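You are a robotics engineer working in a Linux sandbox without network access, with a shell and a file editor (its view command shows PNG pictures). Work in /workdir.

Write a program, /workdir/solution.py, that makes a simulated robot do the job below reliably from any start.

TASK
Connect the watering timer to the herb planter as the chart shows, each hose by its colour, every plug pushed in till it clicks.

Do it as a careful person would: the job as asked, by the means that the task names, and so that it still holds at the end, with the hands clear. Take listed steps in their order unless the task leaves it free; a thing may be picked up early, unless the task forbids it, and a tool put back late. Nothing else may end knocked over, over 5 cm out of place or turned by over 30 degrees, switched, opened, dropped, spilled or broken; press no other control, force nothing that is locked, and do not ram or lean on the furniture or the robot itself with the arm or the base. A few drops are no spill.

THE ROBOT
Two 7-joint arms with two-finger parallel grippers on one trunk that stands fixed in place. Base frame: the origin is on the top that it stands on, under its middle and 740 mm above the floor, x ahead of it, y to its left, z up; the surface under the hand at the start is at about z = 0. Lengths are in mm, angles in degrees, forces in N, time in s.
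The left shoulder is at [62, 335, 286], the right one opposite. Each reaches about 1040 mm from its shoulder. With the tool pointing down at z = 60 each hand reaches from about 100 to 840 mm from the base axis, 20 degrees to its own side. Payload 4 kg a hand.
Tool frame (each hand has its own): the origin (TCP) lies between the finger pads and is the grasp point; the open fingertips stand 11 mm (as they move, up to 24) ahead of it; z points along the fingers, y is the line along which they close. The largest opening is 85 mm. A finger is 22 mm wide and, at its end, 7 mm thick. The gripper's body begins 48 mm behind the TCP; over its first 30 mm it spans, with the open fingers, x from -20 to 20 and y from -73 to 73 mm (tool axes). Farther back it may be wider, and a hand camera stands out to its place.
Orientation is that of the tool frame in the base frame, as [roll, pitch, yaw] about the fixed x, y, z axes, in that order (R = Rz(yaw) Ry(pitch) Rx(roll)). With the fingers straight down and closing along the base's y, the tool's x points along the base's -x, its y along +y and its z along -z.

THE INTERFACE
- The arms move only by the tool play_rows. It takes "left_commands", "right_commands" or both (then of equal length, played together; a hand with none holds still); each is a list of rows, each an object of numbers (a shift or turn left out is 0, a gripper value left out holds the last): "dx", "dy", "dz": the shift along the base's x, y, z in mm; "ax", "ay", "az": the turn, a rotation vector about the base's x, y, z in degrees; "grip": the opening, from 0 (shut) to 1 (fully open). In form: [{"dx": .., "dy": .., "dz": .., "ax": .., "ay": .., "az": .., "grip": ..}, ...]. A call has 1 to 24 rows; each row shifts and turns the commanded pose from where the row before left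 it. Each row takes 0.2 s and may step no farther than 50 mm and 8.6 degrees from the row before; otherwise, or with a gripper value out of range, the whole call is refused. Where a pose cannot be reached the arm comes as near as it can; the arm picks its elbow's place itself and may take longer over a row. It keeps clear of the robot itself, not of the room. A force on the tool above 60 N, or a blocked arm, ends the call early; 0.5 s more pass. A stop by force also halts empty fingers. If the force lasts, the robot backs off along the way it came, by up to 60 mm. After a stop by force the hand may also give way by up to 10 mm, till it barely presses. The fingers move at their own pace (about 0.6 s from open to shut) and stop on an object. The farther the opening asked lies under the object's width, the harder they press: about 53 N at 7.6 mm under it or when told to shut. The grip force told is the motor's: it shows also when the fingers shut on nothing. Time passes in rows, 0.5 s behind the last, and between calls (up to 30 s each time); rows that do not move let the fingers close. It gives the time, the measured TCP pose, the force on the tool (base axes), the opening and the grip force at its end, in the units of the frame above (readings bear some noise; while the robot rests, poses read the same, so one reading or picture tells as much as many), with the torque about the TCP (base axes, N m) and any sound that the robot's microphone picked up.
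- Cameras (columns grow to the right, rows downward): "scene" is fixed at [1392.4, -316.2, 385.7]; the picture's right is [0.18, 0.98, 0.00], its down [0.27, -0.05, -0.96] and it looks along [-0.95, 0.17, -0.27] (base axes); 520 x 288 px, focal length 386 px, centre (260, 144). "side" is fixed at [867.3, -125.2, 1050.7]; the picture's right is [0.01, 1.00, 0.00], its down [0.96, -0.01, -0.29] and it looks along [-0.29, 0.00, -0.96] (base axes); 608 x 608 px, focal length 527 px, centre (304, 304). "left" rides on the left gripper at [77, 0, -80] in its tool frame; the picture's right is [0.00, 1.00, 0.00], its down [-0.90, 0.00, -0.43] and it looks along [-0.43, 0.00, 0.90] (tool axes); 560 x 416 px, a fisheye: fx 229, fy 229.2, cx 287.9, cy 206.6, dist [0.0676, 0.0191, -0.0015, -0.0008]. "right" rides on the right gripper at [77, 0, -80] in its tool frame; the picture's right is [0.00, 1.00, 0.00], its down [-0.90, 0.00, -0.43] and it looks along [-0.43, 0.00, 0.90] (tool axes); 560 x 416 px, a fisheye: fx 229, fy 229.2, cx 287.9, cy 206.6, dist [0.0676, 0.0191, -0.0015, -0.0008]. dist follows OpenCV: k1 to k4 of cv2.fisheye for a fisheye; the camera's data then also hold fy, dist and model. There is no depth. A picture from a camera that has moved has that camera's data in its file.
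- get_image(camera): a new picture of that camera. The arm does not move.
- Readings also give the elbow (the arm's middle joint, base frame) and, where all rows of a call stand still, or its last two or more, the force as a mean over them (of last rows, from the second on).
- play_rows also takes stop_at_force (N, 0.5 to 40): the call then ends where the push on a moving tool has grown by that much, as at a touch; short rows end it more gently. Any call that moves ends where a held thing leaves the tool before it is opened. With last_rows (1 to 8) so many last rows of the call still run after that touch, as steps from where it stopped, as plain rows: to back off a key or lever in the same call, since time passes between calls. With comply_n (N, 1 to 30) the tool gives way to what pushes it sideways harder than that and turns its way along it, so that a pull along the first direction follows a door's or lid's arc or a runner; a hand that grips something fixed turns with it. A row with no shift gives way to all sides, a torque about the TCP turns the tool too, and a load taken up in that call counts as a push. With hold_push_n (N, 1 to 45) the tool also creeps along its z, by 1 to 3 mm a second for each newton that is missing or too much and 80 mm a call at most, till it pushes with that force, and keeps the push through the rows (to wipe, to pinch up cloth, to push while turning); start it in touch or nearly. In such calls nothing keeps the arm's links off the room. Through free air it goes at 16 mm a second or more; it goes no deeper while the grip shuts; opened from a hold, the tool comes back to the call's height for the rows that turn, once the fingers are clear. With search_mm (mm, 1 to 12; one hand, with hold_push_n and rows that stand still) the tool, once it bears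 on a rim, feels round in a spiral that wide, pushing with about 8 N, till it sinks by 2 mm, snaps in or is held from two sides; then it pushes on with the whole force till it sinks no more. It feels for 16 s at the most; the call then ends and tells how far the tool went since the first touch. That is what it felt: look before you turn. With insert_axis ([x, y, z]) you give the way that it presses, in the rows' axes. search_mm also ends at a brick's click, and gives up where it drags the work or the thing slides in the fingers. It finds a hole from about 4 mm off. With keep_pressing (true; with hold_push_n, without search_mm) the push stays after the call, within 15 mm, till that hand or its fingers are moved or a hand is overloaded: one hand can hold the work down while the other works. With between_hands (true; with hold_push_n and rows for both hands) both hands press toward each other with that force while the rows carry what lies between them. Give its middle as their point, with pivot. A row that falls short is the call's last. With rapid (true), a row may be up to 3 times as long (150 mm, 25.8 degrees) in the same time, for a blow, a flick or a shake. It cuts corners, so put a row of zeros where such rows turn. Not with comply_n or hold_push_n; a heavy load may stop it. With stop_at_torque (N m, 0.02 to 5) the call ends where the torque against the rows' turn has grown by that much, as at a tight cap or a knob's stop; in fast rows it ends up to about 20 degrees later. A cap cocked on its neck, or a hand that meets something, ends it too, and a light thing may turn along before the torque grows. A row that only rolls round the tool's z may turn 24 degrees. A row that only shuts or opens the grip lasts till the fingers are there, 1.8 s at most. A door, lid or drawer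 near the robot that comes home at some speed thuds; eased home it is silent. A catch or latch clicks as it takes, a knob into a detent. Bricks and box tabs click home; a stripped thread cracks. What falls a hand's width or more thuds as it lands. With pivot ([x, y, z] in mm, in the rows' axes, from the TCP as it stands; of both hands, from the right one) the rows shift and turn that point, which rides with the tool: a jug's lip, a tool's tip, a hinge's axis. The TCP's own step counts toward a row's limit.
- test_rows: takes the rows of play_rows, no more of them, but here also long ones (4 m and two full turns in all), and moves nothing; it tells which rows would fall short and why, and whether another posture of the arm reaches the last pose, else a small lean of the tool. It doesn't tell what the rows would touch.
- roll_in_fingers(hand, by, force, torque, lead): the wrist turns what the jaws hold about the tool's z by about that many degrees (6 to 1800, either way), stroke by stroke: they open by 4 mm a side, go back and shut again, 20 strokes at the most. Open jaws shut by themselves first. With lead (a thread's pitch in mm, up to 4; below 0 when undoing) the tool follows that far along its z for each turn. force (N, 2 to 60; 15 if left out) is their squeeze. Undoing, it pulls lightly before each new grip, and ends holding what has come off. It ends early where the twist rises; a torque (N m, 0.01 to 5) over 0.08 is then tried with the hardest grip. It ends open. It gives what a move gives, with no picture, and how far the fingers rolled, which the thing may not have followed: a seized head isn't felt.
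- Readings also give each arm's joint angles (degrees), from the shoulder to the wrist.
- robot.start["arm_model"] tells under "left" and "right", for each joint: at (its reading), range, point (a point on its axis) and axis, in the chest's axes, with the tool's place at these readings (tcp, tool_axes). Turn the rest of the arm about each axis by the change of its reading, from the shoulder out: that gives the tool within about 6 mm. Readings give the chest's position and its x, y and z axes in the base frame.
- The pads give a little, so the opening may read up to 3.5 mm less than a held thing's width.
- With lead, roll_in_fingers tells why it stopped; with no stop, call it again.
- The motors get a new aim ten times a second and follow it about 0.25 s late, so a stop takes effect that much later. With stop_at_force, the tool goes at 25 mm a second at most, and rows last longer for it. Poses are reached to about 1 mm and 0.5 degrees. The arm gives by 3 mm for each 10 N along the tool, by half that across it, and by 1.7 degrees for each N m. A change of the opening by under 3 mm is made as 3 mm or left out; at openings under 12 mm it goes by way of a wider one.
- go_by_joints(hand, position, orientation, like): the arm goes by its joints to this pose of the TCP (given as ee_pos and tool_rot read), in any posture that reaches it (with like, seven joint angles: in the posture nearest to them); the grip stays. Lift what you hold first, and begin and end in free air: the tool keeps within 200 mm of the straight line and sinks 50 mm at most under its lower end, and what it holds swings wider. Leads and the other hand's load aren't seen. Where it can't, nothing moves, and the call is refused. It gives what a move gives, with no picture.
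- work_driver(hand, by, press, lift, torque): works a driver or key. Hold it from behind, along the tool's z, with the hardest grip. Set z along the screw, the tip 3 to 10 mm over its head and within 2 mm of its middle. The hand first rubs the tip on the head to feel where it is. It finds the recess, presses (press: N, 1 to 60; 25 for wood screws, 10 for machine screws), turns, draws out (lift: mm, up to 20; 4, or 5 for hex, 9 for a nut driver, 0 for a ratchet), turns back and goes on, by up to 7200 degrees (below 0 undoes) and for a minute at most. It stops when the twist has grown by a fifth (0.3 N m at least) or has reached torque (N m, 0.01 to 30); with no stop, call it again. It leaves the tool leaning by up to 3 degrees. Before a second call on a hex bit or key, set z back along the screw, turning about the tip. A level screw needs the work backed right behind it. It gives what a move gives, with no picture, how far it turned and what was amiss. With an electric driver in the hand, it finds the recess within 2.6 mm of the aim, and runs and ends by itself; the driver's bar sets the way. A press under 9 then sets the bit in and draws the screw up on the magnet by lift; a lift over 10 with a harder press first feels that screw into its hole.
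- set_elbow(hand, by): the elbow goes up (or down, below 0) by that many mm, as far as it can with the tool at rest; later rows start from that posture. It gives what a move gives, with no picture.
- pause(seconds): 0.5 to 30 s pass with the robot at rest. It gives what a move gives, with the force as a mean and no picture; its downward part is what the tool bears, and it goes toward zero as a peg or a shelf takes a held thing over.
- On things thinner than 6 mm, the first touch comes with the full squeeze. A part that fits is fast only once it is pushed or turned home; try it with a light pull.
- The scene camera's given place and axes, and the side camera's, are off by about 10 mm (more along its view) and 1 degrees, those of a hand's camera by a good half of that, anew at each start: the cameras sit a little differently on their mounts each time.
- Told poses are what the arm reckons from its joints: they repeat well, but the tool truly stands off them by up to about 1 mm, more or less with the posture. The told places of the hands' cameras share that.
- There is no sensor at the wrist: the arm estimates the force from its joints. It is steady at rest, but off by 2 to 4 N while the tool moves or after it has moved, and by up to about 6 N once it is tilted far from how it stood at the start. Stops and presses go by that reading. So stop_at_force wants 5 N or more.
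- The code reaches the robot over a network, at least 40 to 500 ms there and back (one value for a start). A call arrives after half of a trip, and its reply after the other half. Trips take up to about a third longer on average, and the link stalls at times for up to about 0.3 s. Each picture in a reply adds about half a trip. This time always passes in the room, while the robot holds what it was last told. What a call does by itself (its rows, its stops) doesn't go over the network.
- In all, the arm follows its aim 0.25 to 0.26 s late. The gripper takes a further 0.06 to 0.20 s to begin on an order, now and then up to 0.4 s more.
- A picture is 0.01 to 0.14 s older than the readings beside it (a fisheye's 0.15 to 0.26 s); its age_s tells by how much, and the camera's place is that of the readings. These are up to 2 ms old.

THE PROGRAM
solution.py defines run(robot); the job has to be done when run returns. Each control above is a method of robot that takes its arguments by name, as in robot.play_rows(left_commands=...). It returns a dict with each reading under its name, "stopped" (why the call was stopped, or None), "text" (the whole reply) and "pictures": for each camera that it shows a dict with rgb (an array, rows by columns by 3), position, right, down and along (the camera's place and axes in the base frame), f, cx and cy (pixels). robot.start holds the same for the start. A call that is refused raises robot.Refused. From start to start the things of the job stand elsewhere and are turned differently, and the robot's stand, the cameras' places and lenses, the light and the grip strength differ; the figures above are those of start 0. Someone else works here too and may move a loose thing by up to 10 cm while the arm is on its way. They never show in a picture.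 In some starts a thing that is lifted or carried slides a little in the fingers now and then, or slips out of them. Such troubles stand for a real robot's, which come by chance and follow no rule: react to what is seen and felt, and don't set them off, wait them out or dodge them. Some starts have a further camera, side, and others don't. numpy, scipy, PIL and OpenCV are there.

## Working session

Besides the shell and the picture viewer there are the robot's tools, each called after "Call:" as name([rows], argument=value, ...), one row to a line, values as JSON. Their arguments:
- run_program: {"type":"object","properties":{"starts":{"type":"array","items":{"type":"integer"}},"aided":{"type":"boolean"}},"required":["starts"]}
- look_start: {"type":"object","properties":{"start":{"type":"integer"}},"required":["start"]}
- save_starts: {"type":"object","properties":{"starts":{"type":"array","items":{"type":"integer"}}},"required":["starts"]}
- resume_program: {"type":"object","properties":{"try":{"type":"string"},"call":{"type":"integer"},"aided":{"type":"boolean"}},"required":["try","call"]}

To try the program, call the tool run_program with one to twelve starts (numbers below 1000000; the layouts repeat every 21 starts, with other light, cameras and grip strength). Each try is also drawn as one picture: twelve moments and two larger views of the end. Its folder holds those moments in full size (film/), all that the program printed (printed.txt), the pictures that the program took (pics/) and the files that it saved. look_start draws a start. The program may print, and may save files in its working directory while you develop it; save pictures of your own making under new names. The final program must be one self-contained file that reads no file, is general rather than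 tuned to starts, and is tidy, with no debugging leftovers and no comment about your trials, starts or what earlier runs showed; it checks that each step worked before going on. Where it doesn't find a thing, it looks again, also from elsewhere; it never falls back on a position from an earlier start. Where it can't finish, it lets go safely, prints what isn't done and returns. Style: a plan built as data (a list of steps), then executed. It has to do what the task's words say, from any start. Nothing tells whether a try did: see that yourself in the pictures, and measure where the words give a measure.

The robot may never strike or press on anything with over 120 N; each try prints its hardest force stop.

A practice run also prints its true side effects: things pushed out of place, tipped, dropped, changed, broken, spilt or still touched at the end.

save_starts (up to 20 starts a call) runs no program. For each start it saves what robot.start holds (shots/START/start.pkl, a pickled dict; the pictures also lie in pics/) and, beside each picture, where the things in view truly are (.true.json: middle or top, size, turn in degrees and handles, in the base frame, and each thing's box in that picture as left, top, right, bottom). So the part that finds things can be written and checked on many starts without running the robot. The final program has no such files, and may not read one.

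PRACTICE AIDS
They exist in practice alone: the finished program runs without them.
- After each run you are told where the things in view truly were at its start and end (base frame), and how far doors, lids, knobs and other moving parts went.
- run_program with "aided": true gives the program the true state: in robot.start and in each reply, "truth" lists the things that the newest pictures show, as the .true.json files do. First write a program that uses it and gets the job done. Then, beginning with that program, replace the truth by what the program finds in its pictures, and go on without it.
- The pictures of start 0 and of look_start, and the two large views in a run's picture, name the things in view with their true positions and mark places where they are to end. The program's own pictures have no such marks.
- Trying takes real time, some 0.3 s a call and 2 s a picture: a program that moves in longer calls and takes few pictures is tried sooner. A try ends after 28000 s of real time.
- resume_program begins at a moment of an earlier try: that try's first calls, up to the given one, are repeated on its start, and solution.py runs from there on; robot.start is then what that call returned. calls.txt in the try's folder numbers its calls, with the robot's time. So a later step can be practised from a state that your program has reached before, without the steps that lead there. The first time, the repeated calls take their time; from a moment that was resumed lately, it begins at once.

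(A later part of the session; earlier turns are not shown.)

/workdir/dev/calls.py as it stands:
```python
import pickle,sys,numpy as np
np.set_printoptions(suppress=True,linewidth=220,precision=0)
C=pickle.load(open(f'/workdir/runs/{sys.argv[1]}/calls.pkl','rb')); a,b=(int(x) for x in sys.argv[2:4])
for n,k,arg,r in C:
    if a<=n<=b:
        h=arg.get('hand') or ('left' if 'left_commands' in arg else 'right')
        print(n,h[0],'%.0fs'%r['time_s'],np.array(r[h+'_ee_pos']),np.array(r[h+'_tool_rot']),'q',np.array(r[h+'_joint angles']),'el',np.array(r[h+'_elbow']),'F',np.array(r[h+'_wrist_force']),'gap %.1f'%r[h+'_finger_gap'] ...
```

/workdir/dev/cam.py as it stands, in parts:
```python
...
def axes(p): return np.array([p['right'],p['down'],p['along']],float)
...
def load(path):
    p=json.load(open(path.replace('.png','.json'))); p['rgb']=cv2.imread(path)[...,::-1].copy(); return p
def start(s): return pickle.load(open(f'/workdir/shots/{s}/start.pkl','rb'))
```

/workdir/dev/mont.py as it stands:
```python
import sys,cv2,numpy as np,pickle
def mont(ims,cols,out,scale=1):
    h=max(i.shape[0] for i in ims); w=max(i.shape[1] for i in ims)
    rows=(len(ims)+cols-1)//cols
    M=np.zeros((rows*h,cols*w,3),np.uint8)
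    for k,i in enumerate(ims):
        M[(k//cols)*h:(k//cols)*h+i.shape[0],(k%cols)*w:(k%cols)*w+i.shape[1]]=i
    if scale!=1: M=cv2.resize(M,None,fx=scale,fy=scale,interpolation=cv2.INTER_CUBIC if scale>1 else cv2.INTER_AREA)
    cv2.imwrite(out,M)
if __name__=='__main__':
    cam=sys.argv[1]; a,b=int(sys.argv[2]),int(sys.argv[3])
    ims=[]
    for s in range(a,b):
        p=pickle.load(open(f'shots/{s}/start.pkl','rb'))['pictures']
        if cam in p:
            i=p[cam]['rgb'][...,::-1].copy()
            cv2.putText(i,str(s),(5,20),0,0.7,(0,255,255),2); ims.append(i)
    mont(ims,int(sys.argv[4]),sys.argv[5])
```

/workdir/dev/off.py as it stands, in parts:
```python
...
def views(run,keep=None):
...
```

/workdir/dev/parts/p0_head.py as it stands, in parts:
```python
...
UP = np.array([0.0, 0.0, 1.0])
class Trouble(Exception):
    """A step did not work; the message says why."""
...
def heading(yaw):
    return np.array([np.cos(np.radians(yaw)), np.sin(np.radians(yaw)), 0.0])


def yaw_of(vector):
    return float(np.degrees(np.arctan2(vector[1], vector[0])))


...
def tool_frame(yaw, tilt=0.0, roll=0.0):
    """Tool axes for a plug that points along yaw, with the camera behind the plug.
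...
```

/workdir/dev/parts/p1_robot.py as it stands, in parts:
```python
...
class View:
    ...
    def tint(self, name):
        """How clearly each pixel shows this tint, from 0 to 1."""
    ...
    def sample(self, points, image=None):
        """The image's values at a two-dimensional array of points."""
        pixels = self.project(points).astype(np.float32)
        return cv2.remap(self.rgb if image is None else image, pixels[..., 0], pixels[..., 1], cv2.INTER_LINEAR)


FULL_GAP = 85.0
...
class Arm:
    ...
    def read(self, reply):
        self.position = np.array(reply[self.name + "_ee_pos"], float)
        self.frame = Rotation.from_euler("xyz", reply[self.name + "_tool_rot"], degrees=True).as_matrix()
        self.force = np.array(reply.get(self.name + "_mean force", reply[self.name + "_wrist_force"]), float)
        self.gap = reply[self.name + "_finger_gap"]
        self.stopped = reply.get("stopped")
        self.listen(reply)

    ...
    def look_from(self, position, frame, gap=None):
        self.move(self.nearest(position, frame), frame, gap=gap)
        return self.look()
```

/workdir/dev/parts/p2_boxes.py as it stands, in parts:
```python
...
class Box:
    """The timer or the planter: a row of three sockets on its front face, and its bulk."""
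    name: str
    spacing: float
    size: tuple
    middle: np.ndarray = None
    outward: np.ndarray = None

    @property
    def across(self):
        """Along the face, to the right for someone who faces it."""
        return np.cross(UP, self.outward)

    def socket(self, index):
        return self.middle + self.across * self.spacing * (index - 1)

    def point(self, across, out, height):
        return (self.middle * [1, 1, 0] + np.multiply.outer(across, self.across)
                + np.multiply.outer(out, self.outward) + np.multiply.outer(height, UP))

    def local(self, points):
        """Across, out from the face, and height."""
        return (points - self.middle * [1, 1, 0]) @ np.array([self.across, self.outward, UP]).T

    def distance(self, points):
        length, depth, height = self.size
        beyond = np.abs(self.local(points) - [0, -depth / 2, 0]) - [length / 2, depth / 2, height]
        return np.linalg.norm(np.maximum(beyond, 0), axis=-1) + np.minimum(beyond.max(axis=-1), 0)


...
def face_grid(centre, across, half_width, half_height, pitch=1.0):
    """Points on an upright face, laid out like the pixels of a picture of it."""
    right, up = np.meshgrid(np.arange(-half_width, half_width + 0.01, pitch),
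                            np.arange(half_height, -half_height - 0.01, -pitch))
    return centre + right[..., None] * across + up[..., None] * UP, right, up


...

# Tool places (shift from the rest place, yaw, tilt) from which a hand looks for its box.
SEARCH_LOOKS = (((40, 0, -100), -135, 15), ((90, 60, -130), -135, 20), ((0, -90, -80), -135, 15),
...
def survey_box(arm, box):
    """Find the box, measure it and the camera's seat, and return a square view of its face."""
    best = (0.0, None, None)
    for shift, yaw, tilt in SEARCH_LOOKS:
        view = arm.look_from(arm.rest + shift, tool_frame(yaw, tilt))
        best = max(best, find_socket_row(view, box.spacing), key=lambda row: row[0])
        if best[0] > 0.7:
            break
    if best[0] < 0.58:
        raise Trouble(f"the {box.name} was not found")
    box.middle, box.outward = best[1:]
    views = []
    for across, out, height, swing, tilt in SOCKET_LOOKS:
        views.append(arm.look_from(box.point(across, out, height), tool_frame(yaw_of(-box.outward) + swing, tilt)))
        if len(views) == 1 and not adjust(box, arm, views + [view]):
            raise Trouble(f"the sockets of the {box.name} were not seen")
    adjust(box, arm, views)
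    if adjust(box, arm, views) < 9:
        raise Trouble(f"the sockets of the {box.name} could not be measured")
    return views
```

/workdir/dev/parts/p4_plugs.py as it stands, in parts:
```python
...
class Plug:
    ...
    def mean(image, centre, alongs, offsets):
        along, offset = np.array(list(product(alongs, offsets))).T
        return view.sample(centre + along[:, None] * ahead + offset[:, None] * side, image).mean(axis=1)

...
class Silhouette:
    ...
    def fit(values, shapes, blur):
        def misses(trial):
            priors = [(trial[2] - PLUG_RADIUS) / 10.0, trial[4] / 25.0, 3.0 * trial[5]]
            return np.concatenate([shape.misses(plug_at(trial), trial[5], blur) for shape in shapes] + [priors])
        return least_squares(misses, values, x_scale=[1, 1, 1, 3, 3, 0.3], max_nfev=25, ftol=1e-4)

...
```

View /workdir/dev/a.png

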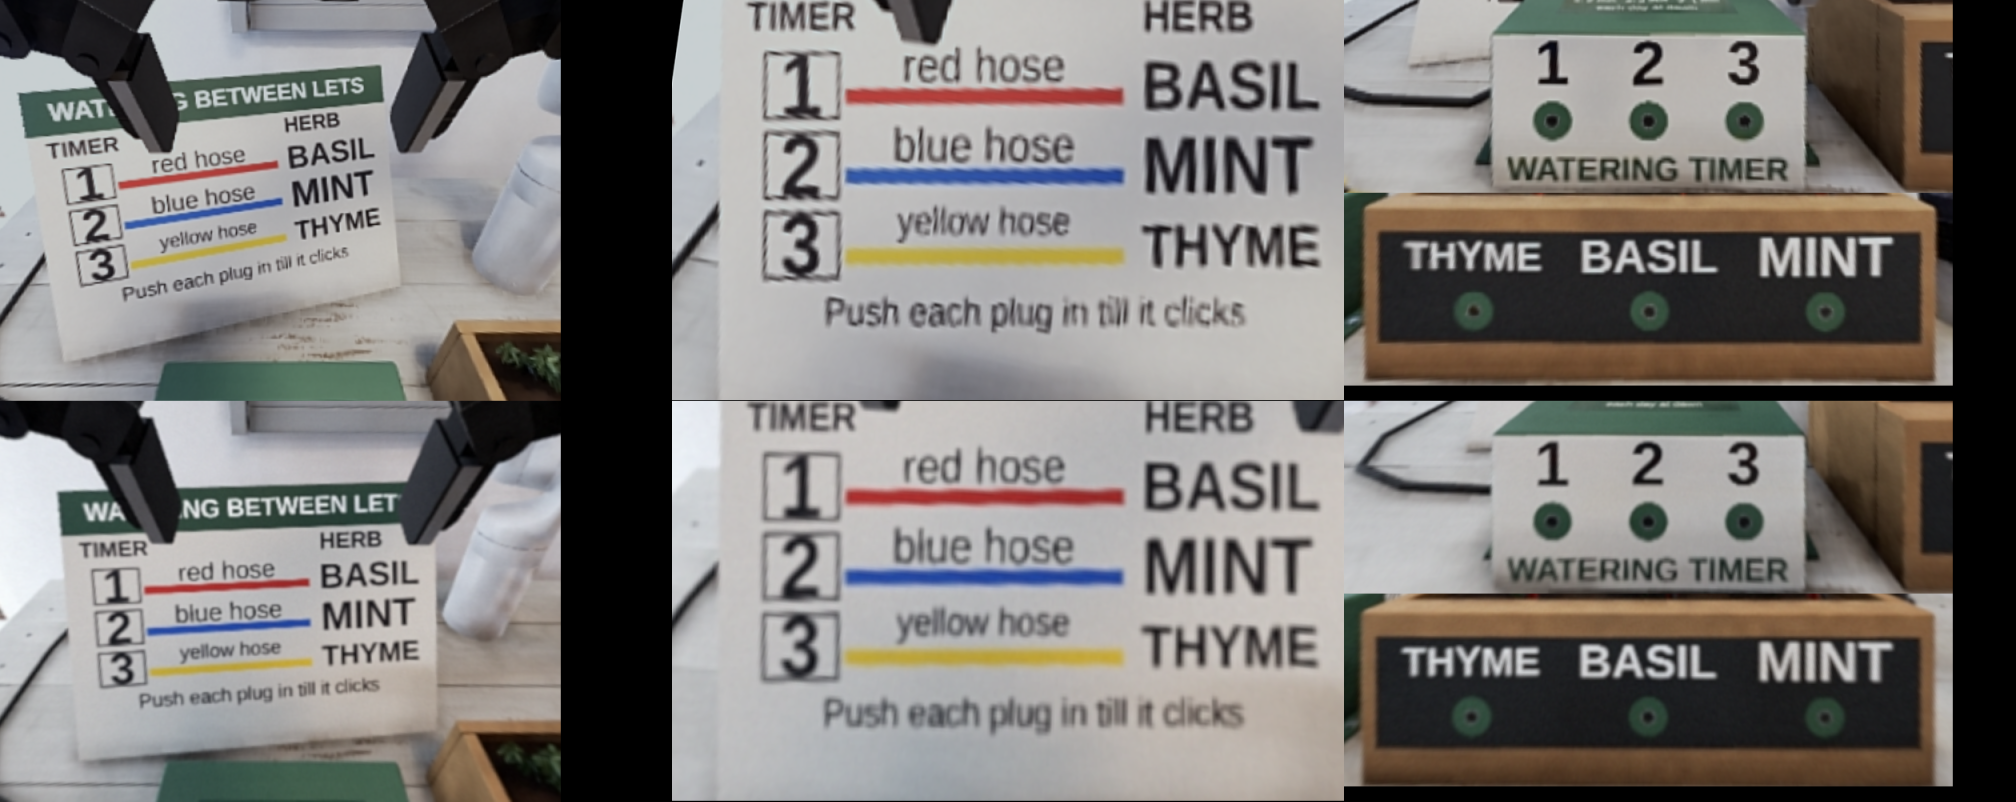

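```bash
cd /workdir/dev; cat > parts/p3_chart.py <<'E'
# ---------------------------------------------------------------- the chart

COLOURS = ("red", "blue", "yellow")
# Places on the chart count from the left end of its top bar; a cell is (left, top, width, height).
BAR_LENGTH, BAR_PITCH = 170.0, 50.0
NUMBER_CELL, HERB_CELL = (-56, -34, 54, 56), (172, -34, 134, 56)
# Tool places (across, out, height, turn, tilt) at the timer from which the hand looks for the chart.
CHART_LOOKS = ((0, -70, 345, 0, 22), (70, -100, 345, 30, 22), (-60, -70, 345, -30, 22), (0, -130, 345, 80, 0),
               (0, 0, 345, 0, 25), (150, -120, 345, 0, 22), (0, -130, 345, -80, 0))


def find_bars(view, sheet):
    """The colours of the chart's bars from the top down, and the map from the chart to the sheet."""
    def bars(colour):
        labels = cv2.connectedComponents((view.sample(sheet, view.tint(colour)) > 0.5).astype(np.uint8))[1]
        for label in 1 + np.flatnonzero(np.bincount(labels.ravel())[1:] > 250):
            points = np.argwhere(labels == label)[:, ::-1].astype(float)
            middle = points.mean(axis=0)
            (width, length), axes = np.linalg.eigh(np.cov(points.T))
            along = axes[:, 1] * np.sign(axes[0, 1])
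            if length > 50 * width and along[0] > 0.7:
                yield colour, middle + np.outer(np.percentile((points - middle) @ along, [0.5, 99.5]), along)

    layout = np.array([(x, row * BAR_PITCH) for row in range(3) for x in (0, BAR_LENGTH)])
    best = (2.5, None, None)
    for triple in product(*(list(bars(colour)) for colour in COLOURS)):
        colours, ends = zip(*sorted(triple, key=lambda bar: bar[1][:, 1].mean()))
        ends = np.vstack(ends)
        pitches = np.linalg.norm(ends[4:] - ends[:2], axis=1) / np.linalg.norm(ends[1] - ends[0]) * BAR_LENGTH / 2
        mapping = cv2.findHomography(layout, ends)[0]
        if mapping is not None and np.all(np.abs(pitches / BAR_PITCH - 1) < 0.4):
            miss = np.abs(cv2.perspectiveTransform(layout[None], mapping)[0] - ends).max()
            best = min(best, (miss, colours, mapping), key=lambda fit: fit[0])
    return best[1:]


def label_of(view, box, index):
    """The ink of the label above a socket."""
    grid = face_grid(box.socket(index) + 33 * UP, box.across, min(box.spacing / 2 - 6, 48), 17, 0.5)[0]
    grey = view.sample(grid).mean(axis=-1)
    ink = np.abs(grey - np.median(grey[-6:]))
    rows, columns = np.nonzero(ink > 0.55 * ink.max())
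    return ink[max(rows.min() - 2, 0):rows.max() + 3, max(columns.min() - 2, 0):columns.max() + 3]


def match(label, cell):
    """How well the label's ink is found in a cell of the chart, at the size that fits best."""
    best = 0.0
    for scale, stretch in product(np.arange(0.5, 0.85, 0.02), (0.93, 1.0, 1.07)):
        ink = cv2.resize(label, None, fx=scale, fy=scale * stretch, interpolation=cv2.INTER_AREA)
        if ink.shape[0] <= cell.shape[0] and ink.shape[1] <= cell.shape[1]:
            best = max(best, cv2.matchTemplate(cell, cv2.GaussianBlur(ink, (0, 0), 0.8), cv2.TM_CCOEFF_NORMED).max())
    return best


def sockets_named(ink, mapping, cell, box):
    """For each row of the chart the socket whose label stands in its cell, or None if in doubt."""
    left, top, width, height = cell
    cells = [cv2.warpPerspective(ink, mapping @ np.array([[1, 0, left], [0, 1, top + row * BAR_PITCH], [0, 0, 1]]),
                                 (width, height), flags=cv2.WARP_INVERSE_MAP | cv2.INTER_LINEAR) for row in range(3)]
    scores = np.array([[match(label, cell) for label in box.labels] for cell in cells])
    note(box.name, scores.round(2).tolist())
    second, best = sorted(permutations(range(3)), key=lambda order: scores[range(3), order].sum())[-2:]
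    sure = scores[range(3), best].min() > 0.6 and scores[range(3), best].sum() > scores[range(3), second].sum() + 0.2
    return best if sure else None


def read_rows(view, timer, planter):
    """The chart's rows in this view, as (colour, timer's socket, planter's socket), or None."""
    across, up = np.meshgrid(np.arange(-420.0, 421.0), np.arange(280.0, -281.0, -1.0))
    sheet = timer.point(across, -270 - 0.55 * up, 130 + 0.83 * up)
    colours, mapping = find_bars(view, sheet)
    if colours is None:
        return None
    ink = -view.sample(sheet).mean(axis=-1)
    numbers, herbs = sockets_named(ink, mapping, NUMBER_CELL, timer), sockets_named(ink, mapping, HERB_CELL, planter)
    return list(zip(colours, numbers, herbs)) if numbers and herbs else None


def read_chart(arm, timer, planter):
    for across, out, height, swing, tilt in CHART_LOOKS:
        frame = tool_frame(yaw_of(-timer.outward) + swing, tilt)
        rows = read_rows(arm.look_from(timer.point(across, out, height), frame, FULL_GAP), timer, planter)
        if rows:
            return rows
    raise Trouble("the chart could not be read")


E
python - <<'E'
import re
p='parts/p2_boxes.py'; s=open(p).read()
s=s.replace("    outward: np.ndarray = None\n","    outward: np.ndarray = None\n    labels: list = None\n")
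s=s.replace('''"""Find the box, measure it and the camera's seat, and return a square view of its face."""''','''"""Find the box, measure it and the camera's seat, and note its labels."""''')
s=s.replace("    return views\n","    box.labels = [label_of(views[0], box, index) for index in range(3)]\n")
t=open('parts/p3_chart.py').read()
a=t.index('def label_of'); b=t.index('def match')
s=s.replace("# Tool places (shift from the rest",t[a:b]+"# Tool places (shift from the rest")
open('parts/p3_chart.py','w').write(t[:a]+t[b:])
open(p,'w').write(s)
E
cat > t15.py <<'E'
from off import *
import time
def note(*a): print(*a)
import off; off.note=note
for run,mid in (('013_start1',(487.8,-374.7,45)),('013_start21',(558.1,-303.8,45))):
    V=views(run)
    T=Box('timer',60,(198,100,100),np.array(mid),heading(45)); P=Box('p',110,0,np.array(mid)+[-240.4,240.4,0],heading(45))
    for h,b in (('right',T),('left',P)):
        v=[v for v in V if v.meta['tag']=='box' and v.arm.name==h][1]
        b.labels=[label_of(v,b,i) for i in range(3)]; print([l.shape for l in b.labels])
    for v in V:
        if v.meta['tag']=='chart': t=time.time(); print(read_rows(v,T,P),time.time()-t)
E
OMP_NUM_THREADS=1 python t15.py
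```

```text
[(57, 40), (58, 40), (58, 41)]
[(40, 173), (44, 172), (52, 169)]
timer [[0.9599999785423279, 0.4300000071525574, 0.6000000238418579], [0.5699999928474426, 0.949999988079071, 0.6399999856948853], [0.6600000262260437, 0.6399999856948853, 0.949999988079071]]
p [[0.4300000071525574, 0.9399999976158142, 0.27000001072883606], [0.4399999976158142, 0.49000000953674316, 0.9599999785423279], [0.8999999761581421, 0.38999998569488525, 0.3199999928474426]]
[('red', 0, 1), ('blue', 1, 2), ('yellow', 2, 0)] 0.5291590690612793
timer [[0.949999988079071, 0.44999998807907104, 0.5899999737739563], [0.5699999928474426, 0.949999988079071, 0.6399999856948853], [0.6499999761581421, 0.6600000262260437, 0.949999988079071]]
p [[0.4000000059604645, 0.7599999904632568, 0.27000001072883606], [0.44999998807907104, 0.49000000953674316, 0.9599999785423279], [0.9100000262260437, 0.38999998569488525, 0.30000001192092896]]
[('red', 0, 1), ('blue', 1, 2), ('yellow', 2, 0)] 0.43739867210388184
[(57, 39), (56, 40), (57, 40)]
[(40, 173), (45, 172), (52, 169)]
timer [[0.9599999785423279, 0.44999998807907104, 0.5899999737739563], [0.6600000262260437, 0.949999988079071, 0.6200000047683716], [0.7099999785423279, 0.6299999952316284, 0.9300000071525574]]
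p [[0.4300000071525574, 0.9399999976158142, 0.3199999928474426], [0.4099999964237213, 0.5099999904632568, 0.949999988079071], [0.9300000071525574, 0.44999998807907104, 0.3499999940395355]]
[('red', 0, 1), ('blue', 1, 2), ('yellow', 2, 0)] 0.4273860454559326
timer [[0.9599999785423279, 0.4099999964237213, 0.6000000238418579], [0.6200000047683716, 0.949999988079071, 0.6100000143051147], [0.7099999785423279, 0.6399999856948853, 0.9399999976158142]]
p [[0.4399999976158142, 0.9399999976158142, 0.28999999165534973], [0.41999998688697815, 0.5, 0.9599999785423279], [0.9300000071525574, 0.4300000071525574, 0.3400000035762787]]
[('red', 0, 1), ('blue', 1, 2), ('yellow', 2, 0)] 0.4415407180786133
```

```bash
cd /workdir/dev; python - <<'E'
import pickle,numpy as np
st=pickle.load(open('/workdir/shots/0/start.pkl','rb'))
for h in('left','right'):
    m=st['arm_model'][h]; print(h,[j['range'] for j in m['joints']] if 'joints' in m else m)
E
python calls.py 013_start21 1 60 | cut -c1-150 | awk 'NR%2==1'; python calls.py 013_start21 127 143 | cut -c1-150;  python calls.py 013_start21 195 210 | cut -c1-150
```

```text
left {'at': [19.88, 12.52, -23.76, 85.23, 5.04, 83.37, 136.31], 'range': [[-175.0, 175.0], [-126.0, 126.0], [-175.0, 175.0], [2.0, 145.0], [-175.0, 175.0], [-117.0, 117.0], [-175.0, 175.0]], 'point': [[60.0, 330.0, -128.3], [61.8, 335.1, 0.0], [106.9, 325.5, 205.4], [145.4, 305.4, 411.3], [290.7, 157.7, 387.6], [366.6, 84.8, 375.3], [366.3, 84.8, 207.8]], 'axis': [[0.0, 0.0, -1.0], [0.3401, 0.9404, 0.0], [0.2038, -0.0737, 0.9762], [0.6812, 0.7269, -0.0873], [0.7177, -0.6865, -0.1165], [0.6912, 0.7226, -0.0001], [-0.0008, 0.0007, -1.0]], 'slides': [False, False, False, False, False, False, False], 'tcp': [366.2, 84.9, 65.8], 'tool_axes': [[-1.0, 0.0007, 0.0008], [0.0007,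 1.0, 0.0007], [-0.0008, 0.0007, -1.0]]}
right {'at': [117.06, -31.27, 72.7, 103.89, 29.84, 86.82, 131.12], 'range': [[-175.0, 175.0], [-126.0, 126.0], [-175.0, 175.0], [2.0, 145.0], [-175.0, 175.0], [-117.0, 117.0], [-175.0, 175.0]], 'point': [[60.0, -330.0, -128.3], [64.8, -327.6, 0.0], [120.2, -421.9, 179.8], [165.8, -515.4, 362.8], [298.5, -354.8, 354.5], [367.9, -275.0, 348.6], [368.0, -275.0, 181.2]], 'axis': [[0.0, 0.0, 1.0], [-0.8905, -0.455, 0.0], [-0.2362, 0.4623, -0.8547], [-0.6362, 0.5913, 0.4956], [-0.6564, -0.7524, 0.0552], [-0.7536, 0.6573, -0.0013], [-0.0011, 0.0007, 1.0]], 'slides': [False, False, False, False, False, False, False], 'tcp': [368.2, -275.1, 39.1], 'tool_axes': [[-1.0, -0.0005, -0.0011], [-0.0005, 1.0, -0.0007], [0.0011, -0.0007, -1.0]]}
1 l 1s [368.  78. 390.] [-180.    0.  180.] q [ 39.  12.   0.  78.  -0.  90. 141.] el [128. 281. 698.] F [-0.  2. -0.] gap 85.1  
3 r 14s [ 470. -274.  390.] [180.   0. 180.] q [-36.  29. -75.  74.  28.  97. 146.] el [ 215. -453.  657.] F [ 1. -0. -0.] gap 85.1  
5 l 22s [380. 150. 290.] [-180.   15.   45.] q [ 18.  14.  -0.  96. -14.  78. -60.] el [157. 305. 694.] F [-2.  3.  1.] gap 85.1  
9 l 28s [398.  13. 132.] [180.  10. 130.] q [  62.   28.   28.  110.  -25.   37. -149.] el [160. 156. 656.] F [-1.  1.  0.] gap 85.1  
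13 l 33s [384.  -0.  90.] [-180.   25.   45.] q [ 22.  41. -12.  98. -21.  50. -61.] el [319. 233. 603.] F [-4.  2.  2.] gap 85.1  
17 l 37s [419. -36.  90.] [180.  20.   0.] q [ 31.  52. -14.  72.  -2.  72. -40.] el [346. 165. 546.] F [-1.  2.  2.] gap 85.1  
21 l 43s [404.  20. 200.] [-180.   10.   45.] q [ 32.  28.  -4.  92.  -9.  62. -77.] el [227. 230. 659.] F [-1.  1.  1.] gap 85.1  
24 r 48s [ 600. -320.  290.] [-180.   15.   45.] q [  8.  43.   4.  48.   7. 101.  41.] el [ 344. -296.  594.] F [-0. -1.  0.] gap 85.1  
28 r 53s [ 632. -222.  131.] [180.  10. 130.] q [  7.  44. -15.  78.  24.  58. 100.] el [ 348. -298.  591.] F [0. 0. 0.] gap 85.1  
32 r 58s [ 607. -239.   90.] [180.  25.  45.] q [18. 62.  7. 49.  7. 90. 30.] el [ 414. -218.  484.] F [-0. -0.  0.] gap 85.1  
36 r 63s [ 622. -274.   90.] [180.  20.  -0.] q [  8.  63.  10.  46. -10.  92.  -1.] el [ 432. -283.  478.] F [2. 0. 0.] gap 85.1  
40 r 69s [ 638. -215.  199.] [180.  10.  45.] q [15. 50.  4. 49.  2. 89. 32.] el [ 374. -249.  555.] F [1. 1. 1.] gap 85.1  
44 r 74s [ 579. -424.  345.] [180.  22.  45.] q [  2.  43.   8.  39.  12. 112.  53.] el [ 349. -328.  591.] F [0. 0. 0.] gap 85.1  
48 r 79s [ 682. -228.  150.] [-180.   10.  135.] q [  8.  48. -12.  64.  19.  65. 112.] el [ 371. -293.  567.] F [ 0.  1. -1.] gap 27.9  
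52 r 84s [ 634. -276.  150.] [180.  15. 130.] q [  8.  40.  -8.  82.  23.  54. 103.] el [ 327. -301.  610.] F [ 0.  0. -0.] gap 27.9  
55 r 89s [ 634. -276.   50.] [-180.   15.  129.] q [ 9. 48. -6. 86. 27. 42. 97.] el [ 370. -287.  568.] F [-0.  1.  1.] gap 27.9  
57 r 93s [ 634. -277.   27.] [-180.   15.  129.] q [ 9. 50. -5. 87. 28. 39. 96.] el [ 380. -283.  555.] F [1. 1. 1.] gap 16.1  
60 r 96s [ 636. -262.   80.] [-180.   15.  129.] q [10. 46. -6. 84. 25. 46. 98.] el [ 357. -280.  580.] F [-0.  1. -0.] gap 16.1  
127 r 181s [ 596. -266.  150.] [-180.   22.   44.] q [18. 54. 13. 55.  2. 91. 35.] el [ 386. -229.  533.] F [ 0. -0.  0.] gap 27.5  
128 r 184s [ 707. -284.  229.] [-180.   10.  135.] q [  4.  47.  -9.  52.  16.  77. 122.] el [ 364. -313.  576.] F [-0.  1.  1.] gap 27.5  
130 r 186s [ 779. -294.  151.] [-180.   10.  135.] q [  4.  62.  -9.  33.  16.  79. 125.] el [ 432. -309.  481.] F [-0.  0.  0.] gap 27.5  
132 r 188s [ 729. -380.  150.] [180.  10. 134.] q [ -5.  52.  -8.  55.  14.  67. 129.] el [ 391. -362.  544.] F [0. 1. 1.] gap 27.5  
134 r 191s [ 771. -336.  150.] [-180.   30.  134.] q [ 11.  51.   4.  64.  28.  51. 110.] el [ 382. -270.  550.] F [-1.  2. -0.] gap 27.5  
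135 r 193s [ 770. -336.   72.] [180.  30. 134.] q [ 13.  57.   6.  68.  30.  42. 103.] el [ 405. -257.  516.] F [ 0.  1. -0.] gap 27.5  
137 r 197s [ 771. -336.   51.] [-180.   30.  134.] q [ 13.  59.   6.  68.  30.  41. 102.] el [ 412. -256.  504.] F [-1.  2.  1.] gap 27.5  
138 r 199s [ 770. -336.   27.] [-180.   30.  134.] q [ 13.  61.   7.  68.  31.  39. 101.] el [ 419. -252.  491.] F [-1.  2.  1.] gap 27.5  
139 r 200s [ 770. -336.   27.] [-180.   30.  134.] q [ 13.  61.   7.  68.  31.  39. 101.] el [ 419. -252.  491.] F [-1.  2.  1.] gap 16.1  
141 r 202s [ 764. -328.   80.] [-180.   30.  134.] q [ 14.  56.   7.  68.  28.  43. 104.] el [ 398. -250.  523.] F [-0.  2. -1.] gap 16.1  
142 r 206s [ 601. -288.   88.] [179.  28.  45.] q [20. 62. 19. 52.  1. 90. 38.] el [ 413. -208.  479.] F [19.  8. -0.] gap 16.1  
143 r 208s [ 630. -316.   61.] [-179.   32.   44.] q [15. 72. 19. 36.  1. 99. 39.] el [ 448. -231.  414.] F [1. 1. 1.] gap 16.1  
196 l 280s [384. 221. 149.] [180.  10. -45.] q [ 10.  24. -16. 110.  12.  56.  13.] el [230. 306. 670.] F [-1.  3.  3.] gap 27.9  
198 l 282s [291. 129. 150.] [180.  10. -45.] q [ 26.  21. -20. 116.   9.  54.  -6.] el [199. 270. 678.] F [-0.  2.  3.] gap 27.9  
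200 l 285s [334. 174. 150.] [-180.   15.  -38.] q [ 19.  25. -16. 111.   9.  60.  -2.] el [228. 277. 668.] F [-1.  3.  2.] gap 27.9  
201 l 286s [334. 173.  72.] [180.  15. -39.] q [ 21.  34. -14. 115.  12.  48.  -5.] el [282. 250. 634.] F [-0.  2.  1.] gap 27.9  
203 l 291s [333. 173.  51.] [-180.   15.  -39.] q [ 22.  37. -14. 116.  14.  44.  -6.] el [296. 241. 623.] F [-0.  2.  2.] gap 27.9  
204 l 293s [335. 173.  26.] [-180.   15.  -40.] q [ 23.  40. -12. 116.  15.  40.  -7.] el [311. 231. 609.] F [-2.  3.  2.] gap 27.9  
205 l 294s [335. 173.  26.] [-180.   15.  -40.] q [ 23.  40. -12. 116.  15.  40.  -7.] el [311. 231. 609.] F [-2.  3.  2.] gap 17.2  
207 l 296s [343. 167.  80.] [-180.   15.  -40.] q [ 21.  34. -14. 113.  12.  50.  -4.] el [279. 250. 636.] F [0. 4. 2.] gap 17.2  
208 l 300s [308.  81.  83.] [-180.   15.   45.] q [ 30.  29.  -4. 121. -22.  35. -59.] el [240. 234. 654.] F [-2.  4.  2.] gap 17.2  
209 l 302s [276.  50.  62.] [180.  15.  44.] q [ 35.  32.  -6. 124. -25.  28. -62.] el [242. 209. 645.] F [-1.  3.  0.] gap 17.2  
```

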